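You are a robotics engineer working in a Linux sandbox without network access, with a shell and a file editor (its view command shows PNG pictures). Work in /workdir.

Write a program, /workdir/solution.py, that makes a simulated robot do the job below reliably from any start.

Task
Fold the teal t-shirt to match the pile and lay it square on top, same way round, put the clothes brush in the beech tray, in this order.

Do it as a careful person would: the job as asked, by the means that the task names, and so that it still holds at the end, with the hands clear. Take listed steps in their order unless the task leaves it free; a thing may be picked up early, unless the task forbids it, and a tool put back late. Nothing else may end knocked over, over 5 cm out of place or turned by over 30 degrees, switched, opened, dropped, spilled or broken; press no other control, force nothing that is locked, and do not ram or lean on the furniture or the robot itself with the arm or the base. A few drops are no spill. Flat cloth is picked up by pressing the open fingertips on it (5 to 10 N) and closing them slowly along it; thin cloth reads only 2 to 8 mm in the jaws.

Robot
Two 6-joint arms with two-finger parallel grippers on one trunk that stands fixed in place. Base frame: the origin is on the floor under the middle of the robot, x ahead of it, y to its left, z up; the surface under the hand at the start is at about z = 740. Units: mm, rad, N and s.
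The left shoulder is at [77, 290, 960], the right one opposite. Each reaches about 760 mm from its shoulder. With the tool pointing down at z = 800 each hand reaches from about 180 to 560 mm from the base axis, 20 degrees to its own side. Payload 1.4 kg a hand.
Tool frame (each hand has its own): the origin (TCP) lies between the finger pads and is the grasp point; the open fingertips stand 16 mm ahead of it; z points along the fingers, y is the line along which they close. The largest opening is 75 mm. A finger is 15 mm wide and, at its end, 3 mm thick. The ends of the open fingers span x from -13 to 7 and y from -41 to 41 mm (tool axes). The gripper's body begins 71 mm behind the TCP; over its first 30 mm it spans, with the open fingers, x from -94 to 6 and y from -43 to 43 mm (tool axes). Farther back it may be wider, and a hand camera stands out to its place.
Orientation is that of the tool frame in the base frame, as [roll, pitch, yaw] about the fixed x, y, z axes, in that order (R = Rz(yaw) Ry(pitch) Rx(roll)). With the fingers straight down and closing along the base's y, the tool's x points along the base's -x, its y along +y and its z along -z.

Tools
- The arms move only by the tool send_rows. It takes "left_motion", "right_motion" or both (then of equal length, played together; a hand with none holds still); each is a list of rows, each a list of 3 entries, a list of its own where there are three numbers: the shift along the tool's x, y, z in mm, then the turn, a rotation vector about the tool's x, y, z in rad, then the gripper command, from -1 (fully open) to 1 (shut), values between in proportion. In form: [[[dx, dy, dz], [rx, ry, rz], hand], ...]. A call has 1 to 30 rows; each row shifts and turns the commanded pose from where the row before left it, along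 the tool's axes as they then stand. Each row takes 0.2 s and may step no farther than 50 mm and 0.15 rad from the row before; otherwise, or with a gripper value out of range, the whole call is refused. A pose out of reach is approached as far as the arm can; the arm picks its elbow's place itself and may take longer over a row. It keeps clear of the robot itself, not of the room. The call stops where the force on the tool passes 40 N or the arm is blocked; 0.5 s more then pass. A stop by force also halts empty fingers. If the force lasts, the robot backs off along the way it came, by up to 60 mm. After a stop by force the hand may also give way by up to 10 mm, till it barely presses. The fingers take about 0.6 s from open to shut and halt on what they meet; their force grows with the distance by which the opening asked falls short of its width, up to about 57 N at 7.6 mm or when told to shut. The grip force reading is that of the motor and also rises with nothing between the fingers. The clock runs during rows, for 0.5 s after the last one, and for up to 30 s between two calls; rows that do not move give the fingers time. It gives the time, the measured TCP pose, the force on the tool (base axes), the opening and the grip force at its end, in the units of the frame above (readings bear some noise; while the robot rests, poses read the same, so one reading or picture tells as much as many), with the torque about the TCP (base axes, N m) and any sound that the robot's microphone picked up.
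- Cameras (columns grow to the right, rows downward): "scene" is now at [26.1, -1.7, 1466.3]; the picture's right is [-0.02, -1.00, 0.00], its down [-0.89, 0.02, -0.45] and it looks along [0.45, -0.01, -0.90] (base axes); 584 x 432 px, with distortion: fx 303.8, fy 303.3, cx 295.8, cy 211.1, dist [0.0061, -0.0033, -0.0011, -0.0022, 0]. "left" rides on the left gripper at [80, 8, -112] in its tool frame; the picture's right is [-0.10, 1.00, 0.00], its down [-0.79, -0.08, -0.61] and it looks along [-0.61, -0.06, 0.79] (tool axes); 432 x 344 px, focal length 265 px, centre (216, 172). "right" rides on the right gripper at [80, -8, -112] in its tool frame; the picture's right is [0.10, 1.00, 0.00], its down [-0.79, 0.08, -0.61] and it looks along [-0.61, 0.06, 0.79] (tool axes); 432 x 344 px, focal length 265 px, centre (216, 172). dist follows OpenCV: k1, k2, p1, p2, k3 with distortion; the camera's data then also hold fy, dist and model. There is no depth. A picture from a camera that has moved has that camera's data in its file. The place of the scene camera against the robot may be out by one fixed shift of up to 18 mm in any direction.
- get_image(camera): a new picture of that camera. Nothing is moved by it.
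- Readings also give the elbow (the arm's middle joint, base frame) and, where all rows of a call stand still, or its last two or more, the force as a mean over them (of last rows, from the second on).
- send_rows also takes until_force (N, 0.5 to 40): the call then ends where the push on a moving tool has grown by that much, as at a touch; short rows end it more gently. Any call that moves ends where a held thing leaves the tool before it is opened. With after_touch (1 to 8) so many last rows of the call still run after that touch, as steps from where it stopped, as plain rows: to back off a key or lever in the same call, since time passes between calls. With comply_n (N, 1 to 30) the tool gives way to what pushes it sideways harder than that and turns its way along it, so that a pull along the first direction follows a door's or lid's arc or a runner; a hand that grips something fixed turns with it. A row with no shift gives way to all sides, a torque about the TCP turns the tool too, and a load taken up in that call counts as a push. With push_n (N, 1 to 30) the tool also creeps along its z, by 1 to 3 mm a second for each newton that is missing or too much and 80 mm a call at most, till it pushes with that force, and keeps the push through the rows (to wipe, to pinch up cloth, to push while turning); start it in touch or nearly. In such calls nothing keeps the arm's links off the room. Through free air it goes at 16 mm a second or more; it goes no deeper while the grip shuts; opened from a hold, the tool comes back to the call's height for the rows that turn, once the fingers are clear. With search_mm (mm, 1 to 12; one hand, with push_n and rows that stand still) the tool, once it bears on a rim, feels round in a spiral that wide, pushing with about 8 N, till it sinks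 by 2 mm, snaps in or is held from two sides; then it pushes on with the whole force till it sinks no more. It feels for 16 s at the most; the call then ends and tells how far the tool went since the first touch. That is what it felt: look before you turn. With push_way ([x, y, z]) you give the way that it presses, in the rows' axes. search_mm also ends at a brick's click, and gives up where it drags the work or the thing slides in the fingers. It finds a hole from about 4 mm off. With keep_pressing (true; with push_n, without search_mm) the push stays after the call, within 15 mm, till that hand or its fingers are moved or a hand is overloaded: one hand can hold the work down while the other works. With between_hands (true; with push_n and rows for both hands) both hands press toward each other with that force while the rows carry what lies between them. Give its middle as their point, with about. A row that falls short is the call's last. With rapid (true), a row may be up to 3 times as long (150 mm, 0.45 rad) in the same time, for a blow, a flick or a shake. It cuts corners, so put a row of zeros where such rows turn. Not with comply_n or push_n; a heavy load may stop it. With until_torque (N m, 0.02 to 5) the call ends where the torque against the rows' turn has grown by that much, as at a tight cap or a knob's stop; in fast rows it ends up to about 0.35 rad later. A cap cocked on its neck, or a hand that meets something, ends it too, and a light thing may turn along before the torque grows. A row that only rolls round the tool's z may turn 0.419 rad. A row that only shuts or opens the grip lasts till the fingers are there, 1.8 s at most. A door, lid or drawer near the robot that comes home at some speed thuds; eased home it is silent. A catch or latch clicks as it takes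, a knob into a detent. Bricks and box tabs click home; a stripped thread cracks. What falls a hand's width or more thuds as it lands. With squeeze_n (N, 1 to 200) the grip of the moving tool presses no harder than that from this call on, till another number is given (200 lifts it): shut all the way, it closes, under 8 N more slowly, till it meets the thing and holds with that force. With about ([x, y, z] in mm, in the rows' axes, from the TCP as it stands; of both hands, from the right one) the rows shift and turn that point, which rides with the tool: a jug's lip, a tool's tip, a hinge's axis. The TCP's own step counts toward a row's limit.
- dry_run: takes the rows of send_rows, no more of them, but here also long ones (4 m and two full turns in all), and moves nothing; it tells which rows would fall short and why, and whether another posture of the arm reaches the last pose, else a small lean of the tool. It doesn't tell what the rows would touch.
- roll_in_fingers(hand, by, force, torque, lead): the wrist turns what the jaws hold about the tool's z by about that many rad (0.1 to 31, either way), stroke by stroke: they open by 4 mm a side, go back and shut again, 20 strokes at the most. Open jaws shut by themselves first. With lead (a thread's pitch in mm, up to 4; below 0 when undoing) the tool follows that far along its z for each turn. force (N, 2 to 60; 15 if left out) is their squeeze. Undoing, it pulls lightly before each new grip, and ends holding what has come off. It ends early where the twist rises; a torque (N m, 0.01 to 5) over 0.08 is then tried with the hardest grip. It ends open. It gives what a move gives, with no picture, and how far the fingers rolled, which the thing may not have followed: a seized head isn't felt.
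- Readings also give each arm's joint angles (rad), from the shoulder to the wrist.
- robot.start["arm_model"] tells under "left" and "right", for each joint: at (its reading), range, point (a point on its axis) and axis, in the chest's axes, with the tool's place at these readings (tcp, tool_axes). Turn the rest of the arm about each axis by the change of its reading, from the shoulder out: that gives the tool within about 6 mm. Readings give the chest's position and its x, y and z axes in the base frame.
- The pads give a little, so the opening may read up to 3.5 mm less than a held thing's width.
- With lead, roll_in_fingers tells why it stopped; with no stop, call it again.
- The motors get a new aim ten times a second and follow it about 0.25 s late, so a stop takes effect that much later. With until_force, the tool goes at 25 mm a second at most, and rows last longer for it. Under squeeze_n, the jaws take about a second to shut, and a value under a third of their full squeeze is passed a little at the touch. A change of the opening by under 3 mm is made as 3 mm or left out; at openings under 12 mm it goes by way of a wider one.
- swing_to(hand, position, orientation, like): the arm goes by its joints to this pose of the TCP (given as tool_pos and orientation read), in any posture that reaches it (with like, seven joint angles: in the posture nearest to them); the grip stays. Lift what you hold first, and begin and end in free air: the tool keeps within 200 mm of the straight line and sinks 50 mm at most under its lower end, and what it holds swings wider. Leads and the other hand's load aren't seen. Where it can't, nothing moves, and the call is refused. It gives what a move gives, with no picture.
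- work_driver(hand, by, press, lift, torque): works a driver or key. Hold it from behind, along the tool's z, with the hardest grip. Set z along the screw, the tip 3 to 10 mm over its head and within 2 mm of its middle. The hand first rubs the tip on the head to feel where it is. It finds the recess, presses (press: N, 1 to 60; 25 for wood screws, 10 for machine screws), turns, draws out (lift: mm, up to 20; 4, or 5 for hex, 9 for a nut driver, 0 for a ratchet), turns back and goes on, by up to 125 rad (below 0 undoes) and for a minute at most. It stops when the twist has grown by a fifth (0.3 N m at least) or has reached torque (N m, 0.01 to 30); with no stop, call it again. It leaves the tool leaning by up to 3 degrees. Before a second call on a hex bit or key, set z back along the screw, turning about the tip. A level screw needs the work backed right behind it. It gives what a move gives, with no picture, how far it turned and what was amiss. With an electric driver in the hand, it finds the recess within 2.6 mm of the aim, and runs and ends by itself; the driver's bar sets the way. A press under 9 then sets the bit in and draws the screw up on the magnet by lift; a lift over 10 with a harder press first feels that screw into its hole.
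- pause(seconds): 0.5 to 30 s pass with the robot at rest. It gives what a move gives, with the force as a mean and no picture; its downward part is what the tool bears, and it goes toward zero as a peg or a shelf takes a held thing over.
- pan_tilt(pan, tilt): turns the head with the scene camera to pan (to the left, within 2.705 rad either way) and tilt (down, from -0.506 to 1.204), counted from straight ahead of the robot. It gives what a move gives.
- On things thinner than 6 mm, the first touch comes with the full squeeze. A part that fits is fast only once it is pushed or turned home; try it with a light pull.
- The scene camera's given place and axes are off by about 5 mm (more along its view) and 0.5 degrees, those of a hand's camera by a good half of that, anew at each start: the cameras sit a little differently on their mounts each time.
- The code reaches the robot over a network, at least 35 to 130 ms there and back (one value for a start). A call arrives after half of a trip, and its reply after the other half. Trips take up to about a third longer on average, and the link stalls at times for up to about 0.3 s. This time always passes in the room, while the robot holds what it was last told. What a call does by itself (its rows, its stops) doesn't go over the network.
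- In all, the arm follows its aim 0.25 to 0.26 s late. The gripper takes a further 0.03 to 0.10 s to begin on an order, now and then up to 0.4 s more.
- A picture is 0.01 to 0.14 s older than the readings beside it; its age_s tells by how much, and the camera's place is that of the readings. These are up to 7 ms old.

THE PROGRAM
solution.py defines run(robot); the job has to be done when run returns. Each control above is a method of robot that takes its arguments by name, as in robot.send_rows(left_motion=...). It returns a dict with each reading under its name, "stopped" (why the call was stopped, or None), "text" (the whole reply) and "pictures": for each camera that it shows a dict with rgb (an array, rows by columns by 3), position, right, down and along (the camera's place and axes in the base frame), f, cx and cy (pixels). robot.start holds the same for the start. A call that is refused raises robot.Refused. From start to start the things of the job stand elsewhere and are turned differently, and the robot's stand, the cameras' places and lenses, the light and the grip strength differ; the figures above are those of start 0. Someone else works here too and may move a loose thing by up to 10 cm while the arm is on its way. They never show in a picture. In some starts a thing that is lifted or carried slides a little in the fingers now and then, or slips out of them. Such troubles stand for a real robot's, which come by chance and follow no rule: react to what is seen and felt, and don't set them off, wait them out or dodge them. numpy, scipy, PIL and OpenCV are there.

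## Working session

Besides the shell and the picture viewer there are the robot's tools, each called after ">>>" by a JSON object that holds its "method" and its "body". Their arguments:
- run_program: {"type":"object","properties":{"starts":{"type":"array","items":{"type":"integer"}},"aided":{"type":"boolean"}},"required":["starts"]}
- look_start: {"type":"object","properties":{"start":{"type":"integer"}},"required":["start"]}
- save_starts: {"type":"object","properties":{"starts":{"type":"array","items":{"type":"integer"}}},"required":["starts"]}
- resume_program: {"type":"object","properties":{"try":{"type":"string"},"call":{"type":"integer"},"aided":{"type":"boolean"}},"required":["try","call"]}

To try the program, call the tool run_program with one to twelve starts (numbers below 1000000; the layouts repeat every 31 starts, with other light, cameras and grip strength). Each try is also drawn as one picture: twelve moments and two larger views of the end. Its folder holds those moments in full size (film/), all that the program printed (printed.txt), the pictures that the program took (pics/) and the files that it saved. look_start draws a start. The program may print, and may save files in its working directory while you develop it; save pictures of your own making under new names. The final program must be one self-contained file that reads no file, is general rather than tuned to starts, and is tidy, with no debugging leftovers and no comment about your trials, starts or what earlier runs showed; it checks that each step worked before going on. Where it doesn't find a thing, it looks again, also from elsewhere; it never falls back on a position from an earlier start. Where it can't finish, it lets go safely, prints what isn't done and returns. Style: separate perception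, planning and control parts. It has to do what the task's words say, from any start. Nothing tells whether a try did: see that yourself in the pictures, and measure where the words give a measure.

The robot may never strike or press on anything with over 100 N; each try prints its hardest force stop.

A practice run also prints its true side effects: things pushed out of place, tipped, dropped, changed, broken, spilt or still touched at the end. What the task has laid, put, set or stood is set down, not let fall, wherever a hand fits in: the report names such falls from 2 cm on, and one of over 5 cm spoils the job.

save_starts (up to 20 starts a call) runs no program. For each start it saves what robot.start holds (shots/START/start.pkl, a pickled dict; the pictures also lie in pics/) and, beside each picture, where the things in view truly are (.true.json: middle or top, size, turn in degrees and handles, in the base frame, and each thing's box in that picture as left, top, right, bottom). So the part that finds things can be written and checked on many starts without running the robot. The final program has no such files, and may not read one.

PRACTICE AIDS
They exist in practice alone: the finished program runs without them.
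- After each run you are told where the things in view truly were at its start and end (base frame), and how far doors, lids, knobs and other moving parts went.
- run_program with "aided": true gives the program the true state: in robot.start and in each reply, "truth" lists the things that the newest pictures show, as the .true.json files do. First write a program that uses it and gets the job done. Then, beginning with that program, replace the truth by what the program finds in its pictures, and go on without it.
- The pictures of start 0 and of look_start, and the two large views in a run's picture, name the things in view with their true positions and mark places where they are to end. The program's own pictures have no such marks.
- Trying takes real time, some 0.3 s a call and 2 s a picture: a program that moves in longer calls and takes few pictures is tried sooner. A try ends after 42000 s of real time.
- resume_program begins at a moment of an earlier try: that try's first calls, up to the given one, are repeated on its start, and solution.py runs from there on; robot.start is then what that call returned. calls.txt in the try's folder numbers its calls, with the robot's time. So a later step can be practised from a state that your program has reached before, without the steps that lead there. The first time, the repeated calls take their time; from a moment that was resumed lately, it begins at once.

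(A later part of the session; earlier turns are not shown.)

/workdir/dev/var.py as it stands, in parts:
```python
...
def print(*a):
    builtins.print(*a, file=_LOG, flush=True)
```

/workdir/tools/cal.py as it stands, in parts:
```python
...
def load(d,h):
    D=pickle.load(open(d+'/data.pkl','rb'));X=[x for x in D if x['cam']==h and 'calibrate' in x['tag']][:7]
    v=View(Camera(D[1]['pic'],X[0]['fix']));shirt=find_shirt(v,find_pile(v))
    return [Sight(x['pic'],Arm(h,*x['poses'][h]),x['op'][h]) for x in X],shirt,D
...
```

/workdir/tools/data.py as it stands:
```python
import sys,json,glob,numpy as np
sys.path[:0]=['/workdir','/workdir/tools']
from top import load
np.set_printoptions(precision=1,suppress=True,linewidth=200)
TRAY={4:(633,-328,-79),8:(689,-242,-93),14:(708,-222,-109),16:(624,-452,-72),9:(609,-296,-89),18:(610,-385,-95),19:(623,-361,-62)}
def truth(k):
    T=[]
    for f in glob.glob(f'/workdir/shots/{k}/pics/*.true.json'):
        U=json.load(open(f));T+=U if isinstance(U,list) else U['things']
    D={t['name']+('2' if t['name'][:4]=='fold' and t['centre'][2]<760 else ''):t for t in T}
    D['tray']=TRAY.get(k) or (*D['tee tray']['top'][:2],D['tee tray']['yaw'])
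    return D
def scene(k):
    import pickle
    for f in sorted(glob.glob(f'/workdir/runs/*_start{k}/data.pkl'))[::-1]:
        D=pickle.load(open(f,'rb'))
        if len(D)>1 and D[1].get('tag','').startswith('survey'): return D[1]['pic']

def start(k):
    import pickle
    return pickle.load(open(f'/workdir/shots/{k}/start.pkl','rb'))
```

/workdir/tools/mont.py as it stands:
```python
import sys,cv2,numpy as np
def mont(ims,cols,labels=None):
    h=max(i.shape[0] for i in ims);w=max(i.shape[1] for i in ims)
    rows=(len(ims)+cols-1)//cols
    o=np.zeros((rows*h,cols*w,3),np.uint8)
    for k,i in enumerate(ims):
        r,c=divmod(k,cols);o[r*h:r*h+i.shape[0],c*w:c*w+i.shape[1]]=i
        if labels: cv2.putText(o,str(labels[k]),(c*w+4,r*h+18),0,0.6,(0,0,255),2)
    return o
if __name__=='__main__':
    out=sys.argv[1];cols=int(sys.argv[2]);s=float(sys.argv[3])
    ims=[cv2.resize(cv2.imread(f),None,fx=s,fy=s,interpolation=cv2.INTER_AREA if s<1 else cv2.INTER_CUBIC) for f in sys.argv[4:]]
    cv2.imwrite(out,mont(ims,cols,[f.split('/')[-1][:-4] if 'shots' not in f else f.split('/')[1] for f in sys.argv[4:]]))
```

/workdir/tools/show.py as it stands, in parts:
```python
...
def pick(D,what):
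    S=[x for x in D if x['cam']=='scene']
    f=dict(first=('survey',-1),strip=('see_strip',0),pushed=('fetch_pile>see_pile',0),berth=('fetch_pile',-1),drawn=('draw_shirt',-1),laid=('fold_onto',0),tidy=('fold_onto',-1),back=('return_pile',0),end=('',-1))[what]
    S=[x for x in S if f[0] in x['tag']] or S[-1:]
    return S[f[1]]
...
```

```bash
cd /workdir && cat src/e_ctl.py src/c_kin.py
```

```text
# ---------------------------------------------------------------------------------------------
# Control: moving the arms
# ---------------------------------------------------------------------------------------------

SQUEEZE = 50.0  # N
TOUCH = 20.0  # N: more than the joints' friction makes of the force reading


class Hands:
    """Plays ways on the robot. aim is each hand's last goal as a true pose; told and sent are poses as they are read."""

    def __init__(self, robot):
        self.robot = robot
        self.reply = robot.start
        self.calibration = {h: Calibration(h) for h in HANDS}
        self.told = {h: self.reading(h) for h in HANDS}
        self.aim, self.sent = dict(self.told), dict(self.told)
        self.drag = {h: np.zeros(4) for h in HANDS}
        self.jaws = {h: 0.0 if self.grip_force(h) > 5 else min(self.opening(h), FULL_OPENING) for h in HANDS}

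    def reading(self, hand):
        axes = Rotation.from_euler("xyz", self.reply[hand + "_orientation"]).as_matrix()
        return np.array(self.reply[hand + "_tool_pos"], float) + axes @ FINGERTIP, axes

    def pose(self, hand):
        return self.calibration[hand].true_pose(*self.reading(hand))

    def tip(self, hand):
        return self.pose(hand)[0]

    def opening(self, hand):
        return self.reply[hand + "_opening"]

    def grip_force(self, hand):
        return self.reply[hand + "_grasp_force"]

    def move(self, *stops):
        """Takes the hands through the stops."""
        hands = [h for h in HANDS if any(h in stop.tips for stop in stops)]
        course = [{h: (*self.told[h], self.jaws[h]) for h in hands}]
        for stop in stops:
            course += self.leg(course[-1], stop)
        course, setbacks = course[1:], 0
        while course:
            size = math.ceil(len(course) / math.ceil(len(course) / 30))
            part, course = course[:size], course[size:]
            if not self.send(part):
                setbacks += 1
                course = self.rejoin(part, course, setbacks)

    def leg(self, start, stop):
        """The poses, row by row, that lead from start to a stop."""
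        other = next((Arm(h, *self.aim[h]) for h in HANDS if h not in stop.tips), None)
        wishes = {h: stop.axes.get(h, self.aim[h][1]) for h in stop.tips}
        axes = settle(stop.tips, wishes, stop.free, stop.floor, other)[0]
        self.aim.update({h: (np.array(stop.tips[h], float), axes[h]) for h in axes})

        def eased(poses):
            tips = {h: poses[h][0] for h in stop.tips}
            axes = settle(tips, {h: poses[h][1] for h in tips}, stop.free, stop.floor - 10, other)[0]
            return {h: (tips[h], axes[h]) for h in tips}

        end = dict(start)
        for h, pose in eased({h: self.calibration[h].read_pose(*self.aim[h]) for h in axes}).items():
            end[h] = (*Arm(h, *pose).braced(stop.loads.get(h, np.zeros(3))), start[h][2] if stop.opening is None else stop.opening)
        poses = [start]
        for pose in self.between(start, end, min(stop.pace, 41), stop.rows):
            if not stop.loads and min(pose[h][0][2] for h in stop.tips) > stop.floor + 8:
                pose.update({h: (*better, pose[h][2]) for h, better in eased(pose).items()})
            poses += self.between(poses[-1], pose, 42, 1, 0.13)
        return poses[1:]

    @staticmethod
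    def between(start, end, pace, rows, turn_pace=0.12):
        turns = {h: rotvec_of(start[h][1].T @ end[h][1]) for h in start}
        for h in start:
            travel = norm(end[h][0] - start[h][0]) + 17 * norm(turns[h])
            rows = max(rows, math.ceil(travel / pace), math.ceil(norm(turns[h]) / turn_pace))
        return [{h: (start[h][0] + t * (end[h][0] - start[h][0]), start[h][1] @ turn(t * turns[h]),
                     start[h][2] + t * (end[h][2] - start[h][2])) for h in start} for t in np.arange(1, rows + 1) / rows]

    def send(self, poses, **options):
        """One call of rows. Tells whether they were all played in full."""
        motion = {}
        for h in poses[0]:
            rows = []
            for *wanted, self.jaws[h] in (pose[h] for pose in poses):
                (last_tip, last_axes), (tip, axes) = self.sent[h], self.lead(h, *wanted)
                shift = last_axes.T @ (tip - axes @ FINGERTIP - last_tip) + FINGERTIP
                grip = float(np.clip(1 - 2 * self.jaws[h] / FULL_OPENING, -1, 1))
                rows.append([shift.tolist(), rotvec_of(last_axes.T @ axes).tolist(), grip])
                self.told[h], self.sent[h] = wanted, (tip, axes)
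            motion[h + "_motion"] = rows
        self.reply = self.robot.send_rows(squeeze_n=SQUEEZE, **motion, **options)
        short = [h for h in poses[0] if self.reply["stopped"] or h + " hand out of reach" in self.reply["text"]]
        for h in short:
            self.told[h] = self.sent[h] = self.reading(h)
            self.drag[h] = np.zeros(4)
        return not short

    def lead(self, hand, tip, axes):
        """The pose to send for a wanted one: ahead of it by what friction holds the moving joints back."""
        arm = Arm(hand, tip, axes)
        moved = arm.main_joints - Arm(hand, *self.told[hand]).main_joints
        self.drag[hand] = np.clip(self.drag[hand] + np.clip(moved / 0.012, -0.5, 0.5), -1, 1)
        return arm.nudged((JOINT_LAG * self.drag[hand] - JOINT_SAG))

    def rejoin(self, part, rest, setbacks):
        """After a call that fell short: the poses that lead from where the hands are on along their way."""
        here = {h: (*self.told[h], self.jaws[h]) for h in part[0]}
        gaps = [max(norm(here[h][0] - pose[h][0]) for h in here) for pose in part]
        if setbacks > 3 or min(gaps) > 60 or "blocked" in (self.reply["stopped"] or ""):
            self.aim.update({h: self.pose(h) for h in here})
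            raise Trouble("an arm could not follow its way")
        if self.reply["stopped"]:
            rest = part[min(int(np.argmin(gaps)) + 1, len(part) - 1):] + rest
        return self.between(here, rest[0], 30, 1) + rest[1:] if rest else []

    def pinch(self, places, axes, opening, top=TABLE_Z, clear=18.0, press=6.0):
        """Presses the open fingertips on the cloth at the places and closes them along it."""
        places = {h: places[h] + axes[h][:2, 0] * np.clip(30 * axes[h][2, 0], -7, 7) for h in places}

        def over(height, offsets=None):
            return {h: at(places[h] + (offsets[h] if offsets else 0), top + height) for h in places}

        self.move(Stop(over(clear + 45), axes, opening, pace=48), Stop(over(clear), axes, pace=18))
        trim = {h: np.clip(0.6 * (places[h] - self.tip(h)[:2]), -6, 6) for h in places}
        firm, light = ({h: part * press * UP for h in places} for part in (1.0, 0.8))
        self.move(Stop(over(4, trim), axes, pace=6), Stop(over(3, trim), axes, pace=8, loads=light),
                  Stop(over(-1, trim), axes, 15, rows=math.ceil((opening - 15) / 6), loads=firm),
                  Stop(over(0, trim), axes, 0, loads=firm), Stop(over(3, trim), axes, rows=3, loads=light))

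    def slide(self, places, axes, shift, press=5.0):
        """Presses the open fingertips on the cloth at the places and slides it over the table."""
        def over(height, moved=0.0):
            return {h: at(places[h] + moved * shift, TABLE_Z + height) for h in places}

        loads = {h: press * UP for h in places}
        self.move(Stop(over(65), axes, PINCH_OPENING, pace=48), Stop(over(18), axes, pace=18), Stop(over(4), axes, pace=6), Stop(over(2), axes, loads=loads, rows=2),
                  Stop(over(2, 1), axes, pace=8, loads=loads), Stop(over(20, 1), axes, pace=8), Stop(over(70, 1), axes))

    def feel_table(self, stop):
        """The heights at which the fingertips are read when they touch the table under a stop."""
        self.move(replace(stop, tips={h: at(tip, TABLE_Z - 2) for h, tip in stop.tips.items()}, pace=4))
        return {h: self.tip(h)[2] for h in stop.tips}

    def skim(self, groups, way_off):
        """Moves just above the table, group by group, and makes up for the height by which each group ends off.

        The hands feel for the table at the end of the first group. Where one is kept from its way, both go straight up.
        """
        self.move(*groups[0])
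        level = {h: z + 2 - SKIM_Z for h, z in self.feel_table(groups[0][-1]).items()}
        trim = dict(level)
        hindered = max(level.values()) > 13
        for stops in groups[1:]:
            if hindered:
                break
            self.move(*[replace(stop, tips={h: tip + trim[h] * UP for h, tip in stop.tips.items()}) for stop in stops])
            for h, tip in stops[-1].tips.items():
                off = self.tip(h) - tip - level[h] * UP
                trim[h] = float(np.clip(trim[h] - off[2] * (0.7 if off[2] > 0 else 0.3), level[h] - 8, level[h] + 3))
                hindered |= off[2] > 14 or norm(off) > 30
        self.move(*([Stop({h: at(self.tip(h), 860) for h in level}, pace=20)] if hindered else way_off))

    def lower(self, stop):
        """Takes the hands gently down to a stop. Tells whether nothing has held them up."""
        self.move(replace(stop, pace=8))
        return all(self.tip(h)[2] - tip[2] < 12 for h, tip in stop.tips.items())

    def let_go(self, hands, opening, rise=60.0):
        """Opens the fingers where they are and draws them off."""
        self.move(Stop({h: self.aim[h][0] + 3 * UP for h in hands}, opening=opening, rows=3),
                  Stop({h: self.aim[h][0] + rise * unit(UP - self.aim[h][1][:, 2]) for h in hands}, pace=15))

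    def set_down(self):
        """Lowers whatever the hands hold until it is borne, and lets go of it."""
        hands = [h for h in HANDS if self.jaws[h] < self.opening(h) - 0.5 and self.grip_force(h) > 5]
        if hands:
            here = {h: (*self.told[h], self.jaws[h]) for h in hands}
            low = {h: (at(tip, min(tip[2], TABLE_Z + 22)), axes, jaws) for h, (tip, axes, jaws) in here.items()}
            self.send(self.between(here, low, 20, 1), until_force=TOUCH)
            self.aim.update({h: self.pose(h) for h in hands})
            self.let_go(hands, 60)

    def park(self):
        """Takes both hands up and aside, out of the scene camera's view of the table."""
        rest = {h: np.array([330.0, 350 * SIDE[h], 1090.0]) for h in HANDS}
        hands = [h for h in HANDS if norm(self.aim[h][0] - rest[h]) > 1]
        if hands:
            self.move(Stop({h: np.maximum(self.aim[h][0], (270, -np.inf, 880)) for h in hands}, pace=45),
                      Stop({h: rest[h] for h in hands}, {h: tool_axes(10 * SIDE[h], 40) for h in hands}, pace=48))


# ---------------------------------------------------------------------------------------------
# Planning: the arms' geometry
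# ---------------------------------------------------------------------------------------------

FINGERTIP = np.array([-3.0, 0.0, 16.0])
WRIST = np.array([-44.0, 0.0, -166.3])
UPPER_ARM, FOREARM, WRIST_LINK, SHOULDER_Z = 264.0, 252.2, 74.0, 960.0
JOINT_GIVE = np.array([1.0, 1.0, 0.6, 5.0, 4.6, 4.6]) / 80e3  # rad per N mm
JOINT_LAG = np.array([3.5, 12.0, 7.0, 5.0]) / 1000  # rad by which friction holds the first four joints back
JOINT_SAG = np.array([0.0, 3.0, -3.0, 2.0]) / 1000
# Spheres round a hand, in tool axes (x, y, z, radius): camera, body, wrist.
HAND_HULL = np.array([[90, 0, -125, 24], [0, 40, -77, 7], [0, -40, -77, 7], [-92, 41, -78, 8], [-92, -41, -78, 8],
                      [-72, 0, -92, 24], [35, 0, -115, 16], [-44, 0, -125, 36], [-44, 0, -178, 40]], float)


def arm_base(hand):
    return np.array([60.0, 300.0 * SIDE[hand]])


def tool_axes(yaw=0.0, lean=0.0, toward=None):
    """Fingers down, closing square to the heading yaw, their tips leaning toward a heading (yaw if left out)."""
    upright = turn(UP * math.radians(yaw)) @ np.diag([-1.0, 1.0, -1.0])
    hinge = at(way((yaw if toward is None else toward) - 90), 0)
    return turn(hinge * math.radians(lean)) @ upright


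class Arm:
    """An arm's posture for a given place of its fingertips and given tool axes (joint angles in rad)."""

    def __init__(self, hand, tip, axes):
        self.tip, self.axes = tip, axes
        self.tcp = tip - axes @ FINGERTIP
        self.wrist = self.tcp + axes @ WRIST
        self.base = at(arm_base(hand), SHOULDER_Z)
        ahead = at(unit((self.wrist - self.base)[:2]), 0)
        self.hinge = np.array([-ahead[1], ahead[0], 0.0])
        pitch = math.atan2(axes[:, 2] @ ahead, axes[2, 2]) % (2 * math.pi)
        self.cuff = self.wrist - WRIST_LINK * (ahead * math.sin(pitch) + UP * math.cos(pitch))
        self.shoulder = self.base + 20.0 * ahead
        span = self.cuff - self.shoulder
        self.stretch = norm(span)
        bend = math.acos(min(1, max(-1, (self.stretch ** 2 - UPPER_ARM ** 2 - FOREARM ** 2) / (2 * UPPER_ARM * FOREARM))))
        self.lift = math.atan2(span @ ahead, span[2]) - math.atan2(FOREARM * math.sin(bend), UPPER_ARM + FOREARM * math.cos(bend))
        self.bend = bend + 0.24
        self.nod = pitch - self.lift - self.bend
        self.sway = math.asin(min(1, max(-1, axes[:, 2] @ self.hinge)))
        unrolled = ahead * math.cos(pitch) - UP * math.sin(pitch)
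        self.roll = math.atan2(-unrolled @ axes[:, 1], unrolled @ axes[:, 0])
        self.elbow = self.shoulder + UPPER_ARM * (ahead * math.sin(self.lift) + UP * math.cos(self.lift))
        self.wrist_motor = self.wrist - 66.0 * unrolled
        self.hull = self.tcp + HAND_HULL[:, :3] @ axes.T
        self.main_joints = np.array([math.atan2(ahead[1], ahead[0]), self.lift, self.bend, self.nod])

    def strain(self, floor=TABLE_Z):
        """By how much each joint limit, and the room to the floor and to the robot's plate, is overstepped."""
        joints = [(self.stretch - 510) / 150, self.lift - 2.0, self.bend - 2.85, abs(self.nod) - 1.48,
                  abs(self.sway) - 1.3, abs(self.roll) - 2.0]
        outside = (self.hull - PLATE_CORNER)[:, ::2]
        to_plate = np.linalg.norm(np.maximum(outside, 0), axis=1) + np.minimum(outside.max(1), 0)
        radii = HAND_HULL[:, 3]
        return np.maximum(np.concatenate([joints, (floor + 5 + radii - self.hull[:, 2]) / 120, (radii + 22 - to_plate) / 120]), 0)

    def spheres(self):
        links = [self.shoulder + t * (self.elbow - self.shoulder) for t in (0, 0.25, 0.5, 0.75)]
        links += [self.elbow + t * (self.cuff - self.elbow) for t in (0, 0.25, 0.5, 0.75, 1)]
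        fingers = [self.tcp, self.tcp + self.axes @ np.array([-16.0, 0.0, -32.0])]
        radii = [52, 52, 52, 52, 66, 34, 34, 34, 53, 37, 16, 30]
        return np.vstack([self.hull, links, self.wrist_motor, fingers]), np.concatenate([HAND_HULL[:, 3], radii])

    def gaps_to(self, other):
        (a, radii_a), (b, radii_b) = self.spheres(), other.spheres()
        return (np.linalg.norm(a[:, None] - b, axis=2) - radii_b).min(1) - radii_a

    def jacobian(self):
        """For each joint, the shift and the turn of the fingertips that it makes per rad."""
        pivots = np.array([self.base, self.shoulder, self.elbow, self.cuff, self.wrist, self.wrist])
        hinges = np.array([UP, self.hinge, self.hinge, self.hinge, unit(np.cross(self.hinge, self.wrist - self.cuff)), self.axes[:, 2]])
        return np.hstack([np.cross(hinges, self.tip - pivots), hinges])

    def flaws(self):
        """The shifts and turns of the fingertips that come from unread flaws of likely size: in the joints and in the arm's seat."""
        joints = self.jacobian()
        offsets = np.radians([1.2, 3, 3, 3.5, 2, 3.5])
        gains = 0.025 * np.array([*(self.main_joints - (0, 0.8, 1.6, 0.7)), self.sway, self.roll])
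        sags = joints[:, 2] * (0, 0.7e-4, 1e-4, 1.5e-4, 0, 0)
        seat = np.block([[8 * np.eye(3), np.zeros((3, 3))], [0.008 * np.cross(np.eye(3), self.tip - self.base), 0.008 * np.eye(3)]])
        return np.vstack([offsets[:, None] * joints, gains[:, None] * joints, (sags[:, None] * joints)[1:4], seat[:5]])

    def changed(self, shift_and_turn):
        return self.tip + shift_and_turn[:3], turn(shift_and_turn[3:]) @ self.axes

    def nudged(self, angles):
        """The pose that results when the first joints are turned on by small angles."""
        return self.changed(angles @ self.jacobian()[:len(angles)])

    def braced(self, force):
        """The pose to ask for so that the soft joints hold this one against a force on the fingertips."""
        return self.nudged(-JOINT_GIVE * (self.jacobian()[:, :3] @ force))


def settle(tips, wishes, free=None, floor=TABLE_Z, other=None, level=False):
    """The tool axes nearest to the wished ones that the arms can take up, and the strain that is left.

    Turning about the direction free costs less. other is the posture of an arm that holds still.
    With level, a hand's two fingertips stay at the same height.
    """
    hands = list(tips)
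    tips = {h: at(tips[h], max(tips[h][2], floor)) for h in hands}
    weight = np.eye(3) if free is None else np.eye(3) - 0.6 * np.outer(free, free)

    def strains(turns):
        arms = [Arm(h, tips[h], turn(r) @ wishes[h]) for h, r in zip(hands, turns.reshape(-1, 3))]
        parts = [arm.strain(floor) for arm in arms]
        parts += [[level * arm.axes[2, 1]] for arm in arms]
        arms += [other] if other else []
        if len(arms) == 2:
            parts.append(np.maximum(25 - arms[0].gaps_to(arms[1]), 0) / 200)
        return np.concatenate(parts)

    def costs(turns):
        return np.concatenate([(turns.reshape(-1, 3) @ weight).ravel(), 15 * strains(turns)])

    def lean_out(h):
        hinge = at(way(heading(tips[h][:2] - arm_base(h)) - 90), 0)
        return min((hinge * a for a in np.arange(-0.4, 1.9, 0.1)),
                   key=lambda r: math.hypot(norm(r), 15 * norm(Arm(h, tips[h], turn(r) @ wishes[h]).strain(floor))))

    turns = np.zeros(3 * len(hands))
    if np.abs(strains(turns)).max() > 0.01:
        first = np.concatenate([lean_out(h) for h in hands])
        turns = first + least_squares(lambda r: costs(first + r), turns, bounds=(-0.7, 0.7), x_scale=0.1, max_nfev=40, ftol=1e-3).x
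    return {h: turn(r) @ wishes[h] for h, r in zip(hands, turns.reshape(-1, 3))}, np.abs(strains(turns)).max()


@dataclass
class Stop:
    """A point on the hands' way: fingertip places, wished tool axes and openings, each by hand.

    What is left out stays as it was. The way there is made in steps of at most pace mm, in rows rows at least.
    loads are the forces (N) that the fingertips are to bear there.
    """
    tips: dict
    axes: dict = field(default_factory=dict)
    opening: float = None
    pace: float = 30.0
    rows: int = 1
    free: np.ndarray = None
    floor: float = TABLE_Z
    loads: dict = field(default_factory=dict)
```

```bash
cd /workdir && cat src/b_see.py; cat dev/log.py; cat mk.sh
```

```text
# ---------------------------------------------------------------------------------------------
# Perception
# ---------------------------------------------------------------------------------------------

OUTLINE_SHORTFALL = 1.5  # by which the cloth's outline in a scene picture lies inside its edge


class Camera:
    """The place, axes and lens with which a picture was taken."""

    def __init__(self, picture, fix=np.zeros(6)):
        self.rgb = np.array(picture["rgb"], np.float32)
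        self.eye = np.array(picture["position"], float) + fix[:3]
        self.axes = turn(fix[3:]) @ np.array([picture["right"], picture["down"], picture["along"]], float).T
        self.focal = np.array([picture["f"], picture.get("fy", picture["f"])])
        self.centre = np.array([picture["cx"], picture["cy"]])
        self.dist = picture.get("dist", [0.0] * 5)

    def pixels(self, points):
        local = (points - self.eye) @ self.axes
        x, y = (np.clip(local[..., i] / np.maximum(local[..., 2], 1.0), -2, 2) for i in (0, 1))
        k1, k2, p1, p2, k3 = self.dist
        r = x * x + y * y
        swell = 1 + r * (k1 + r * (k2 + r * k3))
        bent = [x * swell + 2 * p1 * x * y + p2 * (r + 2 * x * x), y * swell + 2 * p2 * x * y + p1 * (r + 2 * y * y)]
        return np.stack(bent, -1) * self.focal + self.centre

    def colours(self, points):
        """The colours seen toward a two-dimensional array of points; NaN outside the picture."""
        return cv2.remap(self.rgb, self.pixels(points).astype(np.float32), None, cv2.INTER_LINEAR, borderValue=(math.nan,) * 3)

    def rays(self, pixels):
        """Directions toward pixels, for a lens without distortion."""
        return np.column_stack([(pixels - self.centre) / self.focal, np.ones(len(pixels))]) @ self.axes.T


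def plate_edge(picture):
    """Rays from the scene camera to the rim of the robot's dark plate, each with the rim's true place and outward direction."""
    camera = Camera(picture)
    front, side, top = PLATE_CORNER
    rim = [(x, y, s, 0) for y in np.arange(40 - side, side - 39, 12) for x, s in ((front, 1), (PLATE_REAR, -1))]
    rim += [(x, s * side, 0, s) for x in np.arange(PLATE_REAR + 12, front - 11, 4) for s in (-1, 1)]
    points, outward = np.array([at(r[:2], top) for r in rim]), np.array([at(r[2:], 0) for r in rim])
    steps = np.arange(-40, 40.1, 0.25)
    grey = camera.colours(points[:, None] + steps[:, None] * outward[:, None]).mean(2)
    blur = lambda width, order: np.nan_to_num(gaussian_filter1d(grey, width, order=order, mode="nearest"))
    rise, rows = blur(4, 1), np.arange(len(grey))
    peak = (rise / (blur(12, 0) + 10)).argmax(1)
    peak = np.where(np.abs(np.arange(len(steps)) - peak[:, None]) < 10, rise, 0).argmax(1)
    deep, inner, outer = (np.nan_to_num(grey[rows, np.clip(peak + d, 0, len(steps) - 1)]) for d in (-40, -14, 14))
    good = (outer > 1.2 * inner + 4) & (inner < 1.8 * np.nanmedian(grey[:, :40]))
    good &= (np.abs(inner - deep) < 0.25 * (outer - inner)) & (np.abs(steps[peak]) < 35)
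    return (points + steps[peak, None] * outward - camera.eye)[good], points[good], outward[good]


def aim_scene_camera(pictures):
    """The shift and turn of the scene camera that bring the robot's plate to where its pictures show it."""
    rays, points, outward = (np.vstack(part) for part in zip(*map(plate_edge, pictures)))
    doubt = np.array([9.0, 9.0, 6.0, 0.005, 0.005, 0.005])

    def misfit(fix, slack):
        eye, turned = np.array(pictures[0]["position"]) + fix[:3], rays @ turn(fix[3:]).T
        gaps = ((eye + turned * (PLATE_CORNER[2] - eye[2]) / turned[:, 2:] - points) * outward).sum(1) / slack
        return np.concatenate([0.7 * tempered(gaps), fix / doubt])

    fix = np.zeros(6)
    for slack in (12.0, 5.0, 2.0, 1.0):
        fix = least_squares(misfit, fix, x_scale=doubt, args=(slack,)).x
    return fix


class View:
    """A picture redrawn as a part of the table seen from straight above, with masks of what lies there."""

    def __init__(self, camera, low=(120.0, -720.0), high=(900.0, 760.0), step=1.5):
        self.eye, self.low, self.step = camera.eye, np.array(low, float), step
        y, x = np.mgrid[low[1]:high[1]:step, low[0]:high[0]:step]
        self.grid = np.stack([x, y], -1)
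        rgb = camera.colours(np.stack([x, y, np.full_like(x, CLOTH_Z)], -1))
        self.seen = np.isfinite(rgb[..., 0])
        if self.eye[0] < PLATE_CORNER[0] and self.eye[2] > PLATE_CORNER[2] + 100:
            over = self.lifted(self.grid, PLATE_CORNER[2])
            self.seen &= (over[..., 0] > PLATE_CORNER[0] + 2) | (np.abs(over[..., 1]) > PLATE_CORNER[1] + 2)
        rgb = cv2.GaussianBlur(np.nan_to_num(rgb, nan=100.0), (0, 0), 1.0) + 6
        greyish = self.seen & (rgb.min(2) > 0.75 * rgb.max(2)) & (rgb.max(2) < 235)
        if greyish.any():
            cast = np.median(rgb[greyish], axis=0)
            rgb = rgb * cast.mean() / cast
        red, green, blue = np.moveaxis(rgb, -1, 0)
        self.brightness = rgb.mean(2)
        self.vivid = 1 - rgb.min(2) / rgb.max(2)
        self.redness = (red - green) / np.maximum(red - blue, 1)
        self.teal = self.seen & (green > 1.45 * red) & (blue > 0.76 * green) & (blue < 1.3 * green)
        self.warm = self.seen & (red > 1.3 * blue) & (red > green) & (green > blue)

    def lifted(self, points, z):
        """Where things that seem to lie at these places of the table are, if they are at height z."""
        return self.eye[:2] + (points - self.eye[:2]) * (self.eye[2] - z) / (self.eye[2] - CLOTH_Z)

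    def dropped(self, points, z):
        """Where on the table points at height z seem to lie."""
        return self.eye[:2] + (points - self.eye[:2]) * (self.eye[2] - CLOTH_Z) / (self.eye[2] - z)

    def sample(self, layer, points):
        cells = np.round((np.asarray(points) - self.low) / self.step).astype(int)
        return layer[np.clip(cells[..., 1], 0, layer.shape[0] - 1), np.clip(cells[..., 0], 0, layer.shape[1] - 1)]

    def outlines(self, mask, least_area, neck=6.0):
        """The outlines of a mask's patches, largest first, with links narrower than neck cut."""
        size = 2 * round(neck / self.step / 2) + 1
        mask = cv2.morphologyEx(mask.astype(np.uint8), cv2.MORPH_CLOSE, np.ones((3, 3), np.uint8))
        cv2.drawContours(mask, cv2.findContours(mask, cv2.RETR_EXTERNAL, cv2.CHAIN_APPROX_NONE)[0], -1, 1, cv2.FILLED)
        mask = cv2.morphologyEx(mask, cv2.MORPH_OPEN, cv2.getStructuringElement(cv2.MORPH_ELLIPSE, (size, size)))
        found = [self.low + self.step * c[:, 0] for c in cv2.findContours(mask, cv2.RETR_EXTERNAL, cv2.CHAIN_APPROX_NONE)[0]]
        return sorted((o for o in found if area(o) > least_area), key=area, reverse=True)

    def true_edge(self, outline):
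        """The part of an outline that is not merely the edge of what the camera sees."""
        inner = cv2.erode(self.seen.astype(np.uint8), np.ones((7, 7), np.uint8), borderValue=0)
        return outline[self.sample(inner, outline) > 0]


def area(outline):
    return cv2.contourArea(outline.astype(np.float32))


def bounding_box(outline):
    """The smallest box round an outline, headed along its longer side."""
    middle, (a, b), angle = cv2.minAreaRect(outline.astype(np.float32))
    return Box(np.array(middle), wrap(angle + 90 * (b > a), 180), (max(a, b), min(a, b)))


def beyond(points, corners):
    """How far each point lies outside the convex hull of the corners; below zero inside it."""
    planes = ConvexHull(corners).equations
    return (points @ planes[:, :2].T + planes[:, 2]).max(-1)


@dataclass
class Shape:
    """A thing's size, the corners and heights that make its silhouette, and how far its edge may stray from that."""
    size: tuple
    heights: tuple
    corners: tuple = None
    stray: float = 3.0

    def silhouette(self, view, middle, heading):
        box = Box(middle, heading, self.size)
        corners = np.array([box.point(*c) for c in self.corners]) if self.corners else box.corners()
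        return np.vstack([view.dropped(corners, TABLE_Z + z) for z in self.heights])

    def fit(self, view, outline, guess):
        """Moves the silhouette from a guess onto an outline. Also gives the share of it that the outline bears out."""
        points = view.true_edge(outline)[::2]
        pose = np.array([*guess.middle, guess.heading])

        def gaps(pose, points):
            return beyond(points, self.silhouette(view, pose[:2], pose[2]))

        for slack in np.maximum((15.0, 6.0, 3.0), self.stray):
            near = points[np.abs(gaps(pose, points)) < 4 * slack]
            if len(near) > 12:
                pose = least_squares(lambda p: np.append(gaps(p, near), (p[:2] - guess.middle) / 4), pose, loss="cauchy", f_scale=slack).x
        borne = (np.abs(gaps(pose, points)) < 6 + self.stray).sum() * 2.2 * view.step
        return Box(pose[:2], pose[2], self.size), borne / ConvexHull(self.silhouette(view, pose[:2], pose[2])).area

    def fits(self, view, outlines, weight=1.0):
        """The thing's place on each outline that suits it, with a score."""
        for outline in outlines:
            box = bounding_box(view.lifted(outline, TABLE_Z + np.mean(self.heights)))
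            if 0.6 < box.size[0] / self.size[0] < 1.45 and box.size[1] < self.size[1] + 80:
                box, share = self.fit(view, outline, box)
                if share > 0.5:
                    yield box, weight * min(share, 1.0)


def best(fits):
    """The place with the highest score, or None."""
    return max(fits, key=lambda fit: fit[1], default=(None, 0))[0]


PILE = Shape((234.0, 204.0), (20, 30), ((118, 103), (-113, 95), (-116, -105), (108, -110)))
TOPPED_PILE = Shape(PILE.size, (30, 60), ((114, 110), (-116, 100), (-116, -100), (114, -110)), 12.0)
TRAY = Shape((191.0, 102.0), (11, 29))
BRUSH = Shape((118.0, 43.0), (22, 39))
TIPPED_BRUSH = Shape((118.0, 43.0), (6, 40), ((59, 9), (-59, 9), (-59, -9), (59, -9)))


def find_tray(view):
    outlines = [o for o in view.outlines(view.warm, 9000) if area(o) < 32000]
    return best(TRAY.fits(view, outlines))


def follow_tray(view, guess):
    """The tray near a guess, of which the view may show only parts, or None."""
    outlines = view.outlines(view.warm & (guess.distance(view.grid) < 60), 150)
    if not outlines:
        return None
    tray = TRAY.fit(view, np.vstack(outlines), guess)[0]
    gaps = beyond(view.grid, TRAY.silhouette(view, tray.middle, tray.heading))
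    agreeing = (view.warm & (gaps < 6)).sum()
    disagreeing = (view.seen & ~view.warm & (gaps < -8)).sum() + (view.warm & (gaps > 6) & (gaps < 60)).sum()
    return tray if agreeing > 4 * disagreeing and norm(tray.middle - guess.middle) < 35 else None


def find_brush(view):
    """The brush, by the wood of its back, which is redder than that of the tray."""
    surely, likely = (view.outlines(view.warm & (view.redness > least) & (view.redness < 0.8), 1200, 12) for least in (0.565, 0.51))
    return best([*BRUSH.fits(view, surely), *BRUSH.fits(view, likely, 0.88), *TIPPED_BRUSH.fits(view, surely + likely, 0.8)])


def print_place(view, outline):
    """The middle of the pale print within a garment's outline, or None."""
    inside = cv2.fillPoly(np.zeros(view.seen.shape, np.uint8), [((outline - view.low) / view.step).astype(np.int32)], 1)
    patches = view.outlines((inside > 0) & view.seen & ~view.teal, 800, 12)
    return patches[0].mean(0) if patches else None


def find_pile(view):
    """The pile of folded shirts, headed away from the print on its top."""
    for outline in view.outlines(view.teal, 25000, 20)[::-1]:
        box = bounding_box(view.lifted(outline, PILE_TOP))
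        if box.size[0] < 300:
            mark = print_place(view, outline)
            collar = 0.0 if mark is None else heading(box.middle - view.lifted(mark, PILE_TOP))
            return follow_pile(view, [box.at(box.middle, collar + wrap(box.heading - collar, 90))])
    return None


def follow_pile(view, guesses, shape=PILE, strip=None):
    """The pile near one of the guesses (the likeliest first), apart from the strip if one lies there, or None."""
    outlines = view.outlines(view.teal & (strip is None or strip.distance(view.grid) > 6), 15000, 8)
    fits = []
    for rank, guess in enumerate(guesses if outlines else []):
        outline = max(outlines, key=lambda o: cv2.pointPolygonTest(o.astype(np.float32), guess.middle.tolist(), True))
        mark = print_place(view, outline)
        for box, share in (shape.fit(view, outline, guess.at(guess.middle, guess.heading + t)) for t in (0, -15, 15)):
            behind = 0.0 if mark is None else -box.local(view.lifted(mark, TABLE_Z + max(shape.heights)))[0]
            if share > 0.35:
                fits.append((box, share + min(behind, 45) / 200 - rank / 200))  # the outline alone is nearly square
    return best(fits)


def find_shirt(view, pile):
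    """The outline of the loose shirt, counterclockwise, or None."""
    off_pile = beyond(view.grid, PILE.silhouette(view, pile.middle, pile.heading)) > 8
    outlines = view.outlines(view.teal & off_pile, 30000, 8)
    if not outlines:
        return None
    return outlines[0] if cv2.contourArea(outlines[0].astype(np.float32), True) > 0 else outlines[0][::-1]


def edge_point(outline, corner_heading, distance):
    """A point of an outline and the inward heading there, a distance on (counterclockwise) from its outermost corner."""
    path = np.roll(outline, -int(np.argmax(outline @ way(corner_heading))), axis=0)[::int(np.sign(distance))]
    reach = np.maximum.accumulate(np.linalg.norm(path - path[0], axis=1))
    before, point, after = (path[np.abs(reach - abs(distance) - d) < 8].mean(0) for d in (-45, 0, 10))
    return point, heading(after - before) + 90 * np.sign(distance)


def strip_edges(outline, strip, ahead):
    """How far to the left of a strip's axis its right and its left edge lie at a station."""
    local = strip.local(outline)
    across = local[np.abs(local[:, 0] - ahead) < 15, 1]
    middle = (across.min() + across.max()) / 2
    return np.median(across[across <= middle]), np.median(across[across >= middle])


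def measure_strip(outline, about):
    """The box along the middle line of the shirt with its sides folded under, headed roughly as given."""
    box = bounding_box(outline)
    box = box.at(box.middle, about + wrap(box.heading - about, 180))
    stations = np.linspace(-0.42, 0.36, 12) * box.size[0]
    edges = np.array([strip_edges(outline, box, s) for s in stations])
    slope, offset = np.polyfit(stations, edges.mean(1), 1)
    box = box.at(box.point(0, offset), box.heading + math.degrees(math.atan(slope)))
    ahead = box.local(outline)[:, 0]
    hem, collar = np.percentile(ahead, (4, 99))
    return Box(box.point((hem + collar) / 2, 0), box.heading, (collar - hem, float(np.diff(edges).max())))


def find_clutter(view, brush):
    """Points of the table on which something other than the clothes and the brush lies."""
    usual = cv2.medianBlur(np.clip(view.brightness, 0, 255).astype(np.uint8), 61)
    odd = view.seen & ((view.vivid > 0.35) | (view.brightness < 0.75 * usual))
    known = cv2.dilate(view.teal.astype(np.uint8), np.ones((25, 25), np.uint8)) > 0
    known |= beyond(view.grid, np.vstack([BRUSH.silhouette(view, brush.middle, brush.heading), brush.corners()])) < 20
    return np.vstack([np.empty((0, 2)), *view.outlines(odd & ~known, 150, 9)])


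def gap_field(outline, margin=300):
    """A function that tells how far points lie outside an outline; below zero inside it."""
    low = outline.min(0) - margin
    inside = cv2.fillPoly(np.zeros((np.ptp(outline, axis=0)[::-1] + 2 * margin).astype(int), np.uint8), [np.round(outline - low).astype(np.int32)], 1)
    gaps = cv2.GaussianBlur(cv2.distanceTransform(1 - inside, cv2.DIST_L2, 0) - cv2.distanceTransform(inside, cv2.DIST_L2, 0), (0, 0), 1.5)
    return lambda points: map_coordinates(gaps, (points - low).T[::-1], float, order=1, mode="nearest")


class Sight:
    """A hand camera's picture, with the arm's posture as it was read. Places are in tool axes, from the fingertips."""

    def __init__(self, picture, arm, opening):
        self.picture, self.arm, self.camera = picture, arm, Camera(picture)
        self.eye = (self.camera.eye - arm.tip) @ arm.axes
        self.finger_ends = np.array([[8.0, s * (opening / 2 + 1.5), 0.0] for s in (-1, 1)])

    def pixels(self, places):
        return np.round(self.camera.pixels(self.arm.tip + places @ self.arm.axes.T)).astype(np.int32)

    def rays(self, pixels):
        return self.camera.rays(pixels) @ self.arm.axes

    def hidden(self, laden=False):
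        """The part of the picture that the hand fills, and with laden the brush in it."""
        mask = np.zeros(self.camera.rgb.shape[:2], np.uint8)
        mask[int(0.68 * len(mask)):] = 1
        for end, side in zip(self.pixels(self.finger_ends), (-1, 1)):
            cv2.fillPoly(mask, [(end + np.array([(-14, -16), (16, -16), (125, 110), (-24, 110)]) * (side, 1)).astype(np.int32)], 1)
        if laden:
            cv2.fillPoly(mask, [self.pixels(np.array([(72, 25, -24), (72, -25, -24), (-72, -25, -24), (-72, 25, -24)]))], 1)
        return mask > 0

    def cloth_edge(self):
        """Rays to where teal ends."""
        red, green, _ = np.moveaxis(cv2.GaussianBlur(self.camera.rgb, (0, 0), 1.3) + 25, -1, 0)
        edge = cv2.Canny(np.clip(400 * (green - red) / green + 30, 0, 255).astype(np.uint8), 60, 110, L2gradient=True)
        return self.rays(np.argwhere((edge > 0) & ~self.hidden())[::4, ::-1])


def finger_rays(sights):
    """Rays to the ends of the two fingers, which stay in place through sights taken at one opening."""
    green = cv2.GaussianBlur(np.median([sight.camera.rgb[..., 1] for sight in sights], axis=0), (0, 0), 0.8)
    ends = []
    for column, row in sights[0].pixels(sights[0].finger_ends) - 14:
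        patch = green[row:row + 36, column:column + 29]
        _, parts = cv2.connectedComponents((patch < (np.percentile(patch, 10) + np.median(patch[:6])) / 2).astype(np.uint8))
        finger = np.argwhere(parts == np.bincount(parts[-8:].ravel(), minlength=2)[1:].argmax() + 1)
        ends.append(finger[:8].mean(0)[::-1] + (column, row - 1) if len(finger) else (column + 14, row + 14))
    return sights[0].rays(np.array(ends))


def strike(eye, rays, z):
    """Where rays from an eye meet the level z."""
    return (eye + rays * (z - eye[2]) / rays[:, 2:])[:, :2]


class Calibration:
    """How far a hand and its camera truly lie from where they are read."""

    MOUNT_DOUBT = np.array([2.0, 2.0, 3.0, 0.0035, 0.0035, 0.0035])

    def __init__(self, hand):
        self.hand = hand
        upright = [Arm(hand, at(arm_base(hand) + reach * way(0), TABLE_Z), tool_axes()) for reach in (240, 340, 440)]
        self.upright_shifts = np.array([arm.flaws()[:, :3] for arm in upright])  # here the readings are nearly true
        self.mount, self.sizes = np.zeros(6), np.zeros(len(upright[0].flaws()))

    def learn(self, sights, weights, outline):
        """Finds the sizes of the arm's flaws with which the sights show the shirt on its known outline. Tells whether they then do."""
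        gap, fingers = gap_field(outline), finger_rays(sights)
        edges = [(sight, sight.arm.flaws(), sight.cloth_edge()) for sight in sights]

        def gaps(mount, sizes):
            for sight, flaws, rays in edges:
                tip, axes = sight.arm.changed(sizes @ flaws)
                rays = rays @ (axes @ turn(mount[3:])).T
                yield gap(strike(tip + axes @ (sight.eye + mount[:3]), rays, CLOTH_Z + 1)) - OUTLINE_SHORTFALL

        def misfit(guess, slack):
            mount, sizes = guess[:6] * self.MOUNT_DOUBT, guess[6:]
            ends = strike(sights[0].eye + mount[:3], fingers @ turn(mount[3:]).T, 0) - sights[0].finger_ends[:, :2]
            parts = [guess, 4 * tempered(ends.ravel() / 2), ((sizes @ self.upright_shifts - (0, 0, 0.8)) / (7, 7, 1)).ravel()]
            for off, weight in zip(gaps(mount, sizes), weights):
                parts.append(8 * weight / math.sqrt(len(off) + 30) * off / np.hypot(off, slack))  # the edges of other things do not pull
            return np.concatenate(parts)

        guess = np.zeros(6 + len(self.sizes))
        for slack in (26.0, 13.0, 7.0):
            guess = least_squares(misfit, guess, args=(slack,), ftol=1e-5, max_nfev=60).x
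        self.mount, self.sizes = guess[:6] * self.MOUNT_DOUBT, guess[6:]
        return np.count_nonzero(np.abs(np.concatenate([*gaps(self.mount, self.sizes)])) < 5) > 0.33 * sum(len(rays) for *_, rays in edges)

    def true_pose(self, tip, axes):
        arm = Arm(self.hand, tip, axes)
        return arm.changed(self.sizes @ arm.flaws())

    def read_pose(self, tip, axes):
        """What is read when the hand truly has this pose."""
        wanted = Arm(self.hand, tip, axes)
        for _ in range(2):
            tip, axes = wanted.changed(-self.sizes @ Arm(self.hand, tip, axes).flaws())
        return tip, axes

    def camera(self, sight, laden):
        """The camera of a sight as it truly stood, blind where the hand is in its way."""
        tip, axes = self.true_pose(sight.arm.tip, sight.arm.axes)
        shift = tip + axes @ (sight.eye + self.mount[:3]) - sight.camera.eye
        camera = Camera(sight.picture, np.concatenate([shift, rotvec_of(axes @ turn(self.mount[3:]) @ sight.arm.axes.T)]))
        camera.rgb[sight.hidden(laden)] = math.nan
        return camera


import time, builtins, os, pickle, traceback
_LOG = open("log.txt", "w") if os.getcwd() != "/workdir" else None
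_T0 = time.time()
_N = [0]
DATA = []


def log(*a):
    builtins.print(*a, file=_LOG, flush=True)


def _where():
    return ">".join(f.name for f in traceback.extract_stack() if f.name in dir(Job) + ["park", "pinch", "let_go", "calibrate", "slide", "set_down", "feel_table", "lower"] and f.name not in ("work", "__init__"))


def _b(b):
    return f"Box(np.array([{b.middle[0]:.0f}., {b.middle[1]:.0f}]), {b.heading:.1f}, ({b.size[0]:.0f}, {b.size[1]:.0f}))" if isinstance(b, Box) else type(b).__name__


def _send(self, poses, old=Hands.send, **k):
    ok = old(self, poses, **k)
    _N[0] += 1
    L = self.reply
    log(f"#{_N[0]} {_where()} t={L['time_s']} wall={time.time()-_T0:.0f}", L['stopped'] or "")
    for h in poses[0]:
        p, R = self.pose(h)
        log(f"    {h[0]} tip={p.round()} err={np.round(p-self.aim[h][0])} rot={np.degrees(norm(rotvec_of(R @ self.aim[h][1].T))):.0f} z={R[:,2].round(2)} y={R[:,1].round(2)} F={np.round(L[h+'_ft_force'])} op={L[h+'_opening']} gf={L[h+'_grasp_force']:.0f}")
    extra = [l for l in L["text"].split("\n") if not l.startswith(("time_s", "left_", "right_", "left joints", "right joints", "chest", "head", "stops so far"))]
    if extra and _LOG:
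        log("   TEXT", extra)
    return ok


def _leg(self, start, stop, old=Hands.leg):
    out = old(self, start, stop)
    self.strain = max(Arm(h, at(self.aim[h][0], max(self.aim[h][0][2], stop.floor)), self.aim[h][1]).strain(stop.floor).max() for h in stop.tips)
    off = {h: round(np.degrees(norm(rotvec_of(stop.axes[h].T @ self.aim[h][1])))) for h in stop.axes if h in stop.tips and stop.floor == 745 and stop.tips[h][2] < 755}
    if self.strain > 0.03 or max(off.values(), default=0) > 6:
        log("   !! strain", _where(), round(self.strain, 2), off, {h: np.round(p).tolist() for h, p in stop.tips.items()})
    return out


def _picture(self, camera):
    r = self.robot.get_image(camera=camera)
    _N[0] += 1
    T = r.get("truth", [])
    T = T if isinstance(T, list) else T.get("things", [])
    log(f"#{_N[0]} pic {camera} {_where()}")
    for t in T if camera == "scene" else []:
        if t["name"].startswith("folded") or t["name"] == "clothes brush":
            log("   truth", t["name"][:7], t["centre"], t["yaw"] + 90)
    DATA.append(dict(n=_N[0], cam=camera, tag=_where(), truth=T, fix=self.fix, pic=r["pictures"][camera], poses={h: self.hands.reading(h) for h in HANDS}, op={h: self.hands.opening(h) for h in HANDS}, cal={h: (c.mount, c.sizes) for h, c in self.hands.calibration.items()}))
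    if _LOG:
        pickle.dump(DATA, open("data.pkl", "wb"))
    return r["pictures"][camera]


def _find(self, name, finder, fresh=True, old=Eyes.find):
    out = old(self, name, finder, fresh)
    log("   SEEN", name, _b(out))
    return out


def _spy(name):
    old = globals()[name]

    def new(*a, **k):
        out = old(*a, **k)
        log("   NOTE", name, _b(out) if isinstance(out, Box) or out is None else np.round(out).tolist())
        return out
    globals()[name] = new


for _n in ("plan_strip", "plan_brush_rest", "measure_strip", "plan_arcs", "find_brush", "follow_tray"):
    _spy(_n)
Hands.send, Hands.leg, Eyes.picture, Eyes.find = _send, _leg, _picture, _find


def _learn(self, *a, old=Calibration.learn):
    ok = old(self, *a)
    p = a[0][-1].arm
    log("   NOTE cal", self.hand, np.round(self.true_pose(p.tip, p.axes)[0] - p.tip), np.round(np.degrees((self.sizes @ p.flaws())[3:])), np.round(self.mount[:3]), ok)
    return ok


Calibration.learn = _learn
_EYES = []


def _eyes(self, *a, old=Eyes.__init__):
    old(self, *a)
    _EYES.append(self)


def _pinch(self, places, *a, old=Hands.pinch, **k):
    old(self, places, *a, **k)
    for h in places:
        log("   PINCH", h, places[h].round(), self.opening(h))
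        _EYES[-1].picture(h)


Eyes.__init__, Hands.pinch = _eyes, _pinch
cd /workdir; cat src/[a-y]_*.py dev/log.py "$@" > solution.py; python3 -m py_compile solution.py; date
```

```bash
cd /workdir && cat tools/show.py; python3 - <<'E'
import sys;sys.path.insert(0,'tools')
from show import *
for k in (47,40):
    D=pickle.load(open(f'runs/047_start{k}/data.pkl','rb'))
    x=pick(D,'end')
    for t in x['truth']: print(t)
    print()
E
ls runs/047_start47 runs/047_start47/film
```

```text
"""show.py RUN what[,what] [-k starts] : rectified crops (strip, berth, laid, end) with the true boxes"""
import sys,glob,re,pickle,argparse
sys.path.insert(0,'/workdir/tools')
from data import *
from solution import *
from mont import mont
def runs(r,k=None):
    D=[d for x in r.split(',') for d in glob.glob(f'/workdir/runs/{x}_*')]
    return [d for d in sorted(D,key=lambda d:[int(x) for x in re.findall(r'\d+',d)]) if (not k or num(d) in k) and os.path.exists(d+'/data.pkl')]
def num(d): return int(re.findall(r'\d+',d)[1])
def pick(D,what):
    S=[x for x in D if x['cam']=='scene']
    f=dict(first=('survey',-1),strip=('see_strip',0),pushed=('fetch_pile>see_pile',0),berth=('fetch_pile',-1),drawn=('draw_shirt',-1),laid=('fold_onto',0),tidy=('fold_onto',-1),back=('return_pile',0),end=('',-1))[what]
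    S=[x for x in S if f[0] in x['tag']] or S[-1:]
    return S[f[1]]
def boxes(x): return [Box(np.array(t['centre'][:2]),t['yaw']+90,(244,215)) for t in sorted((t for t in x['truth'] if t['name'][:4]=='fold'),key=lambda t:-t['centre'][2])]
def crop(x,b,half,z,s):
    A,L=np.meshgrid(np.arange(half[0],-half[0],-1/s),np.arange(half[1],-half[1],-1/s),indexing='ij')
    P=b.middle+np.stack([A,L],-1)@b.axes()
    return (255*(np.nan_to_num(Camera(x['pic'],x['fix'] if x['fix'] is not None else np.zeros(6)).colours(np.dstack([P,A*0+z])))[:,:,::-1]/255)**.7).astype('u1').copy()
if __name__=='__main__':
    a=argparse.ArgumentParser();a.add_argument('run');a.add_argument('t');a.add_argument('-k',type=int,nargs='*');a.add_argument('-s',type=float,default=.7);a.add_argument('-c',type=int,default=6);a=a.parse_args()
    ims=[];R=runs(a.run,a.k)
    for d in R:
        D=pickle.load(open(d+'/data.pkl','rb'));col=[]
        for w in a.t.split(','):
            x=pick(D,w);B=boxes(x)
            if w=='strip': im=crop(x,Box(np.array([424.,177]),77,0),(270,170),746,a.s)
            elif w in('first','drawn'): im=crop(x,Box(np.array([470.,40]),0,0),(280,330),746,a.s)
            elif w=='berth': im=crop(x,Box(np.array([394.,47]),77,0),(400,170),746,a.s)
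            else:
                if not B:
                    v=View(Camera(x['pic'],x['fix']));B=[follow_pile(v,[find_pile(v)],TOPPED_PILE)]
                im=crop(x,B[0],(170,170),793,a.s)
                for b,c in zip(B[:1],((0,0,255),)): cv2.polylines(im,[np.round((170-B[0].local(b.corners()))*a.s)[:,::-1].astype('i4')],True,c)
            col.append(im)
        ims.append(np.vstack(col) if len(R)>1 else mont(col,len(col)))
    cv2.imwrite('/workdir/v/a.png',mont(ims,min(a.c,len(ims)),[num(d) for d in R]))
{'name': 'teal t-shirt', 'centre': [365.0, -477.0, 792.0], 'corners': [[265.0, -579.0, 796.0], [482.0, -583.0, 805.0], [471.0, -364.0, 787.0], [252.0, -382.0, 795.0]], 'top_z': 813.0, 'own_corners': [[466.0, -434.0, 788.0], [479.0, -554.0, 792.0], [405.0, -439.0, 790.0], [428.0, -512.0, 791.0]], 'lies_open': 0.3, 'neck': [491.0, -493.0, 783.0]}
{'name': 'clothes brush', 'centre': [630.0, -468.0, 761.0], 'size': [40.0, 120.0, 32.0], 'yaw': -156.0, 'tilt': 0, 'foot_top_z': [745.0, 777.0]}
{'name': 'tee tray', 'top': [624.0, -452.0, 745.0], 'size': [180.0, 90.0], 'yaw': -72.0}
{'name': 'folded teal t-shirt', 'centre': [380.0, -467.0, 750.0], 'size': [215.0, 244.0, 21.0], 'yaw': -84.0, 'tilt': 0, 'foot_top_z': [738.0, 762.0]}
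{'name': 'wheel knob', 'centre': [470.0, 430.0, 749.0], 'size': [27.0, 27.0, 17.0], 'yaw': -90.0, 'tilt': 0, 'foot_top_z': [740.0, 757.0]}
{'name': 'yellow slider', 'centre': [472.0, 502.0, 757.0], 'size': [50.0, 44.0, 34.0], 'yaw': -102.0, 'tilt': 0, 'foot_top_z': [740.0, 774.0]}
{'name': 'stop peg', 'centre': [545.0, 530.0, 755.0], 'size': [20.0, 20.0, 30.0], 'yaw': -90.0, 'tilt': 0, 'foot_top_z': [740.0, 770.0]}
{'name': 'red slider', 'centre': [472.0, 585.0, 757.0], 'size': [50.0, 44.0, 34.0], 'yaw': -82.0, 'tilt': 0, 'foot_top_z': [740.0, 774.0]}

{'name': 'teal t-shirt', 'centre': [286.0, -411.0, 794.0], 'corners': [[207.0, -518.0, 810.0], [409.0, -511.0, 797.0], [387.0, -293.0, 791.0], [167.0, -331.0, 790.0]], 'top_z': 822.0, 'own_corners': [[381.0, -370.0, 790.0], [392.0, -472.0, 789.0], [328.0, -367.0, 791.0], [357.0, -456.0, 796.0]], 'lies_open': 0.28, 'neck': [411.0, -400.0, 783.0]}
{'name': 'clothes brush', 'centre': [613.0, -284.0, 761.0], 'size': [40.0, 120.0, 32.0], 'yaw': -177.0, 'tilt': 0, 'foot_top_z': [745.0, 777.0]}
{'name': 'tee tray', 'top': [609.0, -296.0, 745.0], 'size': [180.0, 90.0], 'yaw': -89.0}
{'name': 'folded teal t-shirt', 'centre': [293.0, -408.0, 771.0], 'size': [215.0, 244.0, 21.0], 'yaw': -83.0, 'tilt': 0, 'foot_top_z': [761.0, 781.0]}
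{'name': 'folded teal t-shirt', 'centre': [301.0, -386.0, 750.0], 'size': [215.0, 244.0, 21.0], 'yaw': -80.0, 'tilt': 0, 'foot_top_z': [738.0, 762.0]}
{'name': 'wheel knob', 'centre': [420.0, 480.0, 749.0], 'size': [27.0, 27.0, 17.0], 'yaw': -90.0, 'tilt': 0, 'foot_top_z': [740.0, 757.0]}
{'name': 'yellow slider', 'centre': [422.0, 552.0, 757.0], 'size': [50.0, 44.0, 34.0], 'yaw': -102.0, 'tilt': 0, 'foot_top_z': [740.0, 774.0]}
{'name': 'stop peg', 'centre': [495.0, 580.0, 755.0], 'size': [20.0, 20.0, 30.0], 'yaw': -90.0, 'tilt': 0, 'foot_top_z': [740.0, 770.0]}

runs/047_start47:
calls.txt
data.pkl
film
film.png
log.txt
pics
printed.txt
solution.py

runs/047_start47/film:
00_0s.png
01_18s.png
02_42s.png
03_60s.png
04_81s.png
05_106s.png
06_130s.png
07_156s.png
08_191s.png
09_224s.png
10_267s.png
11_296s.png
```

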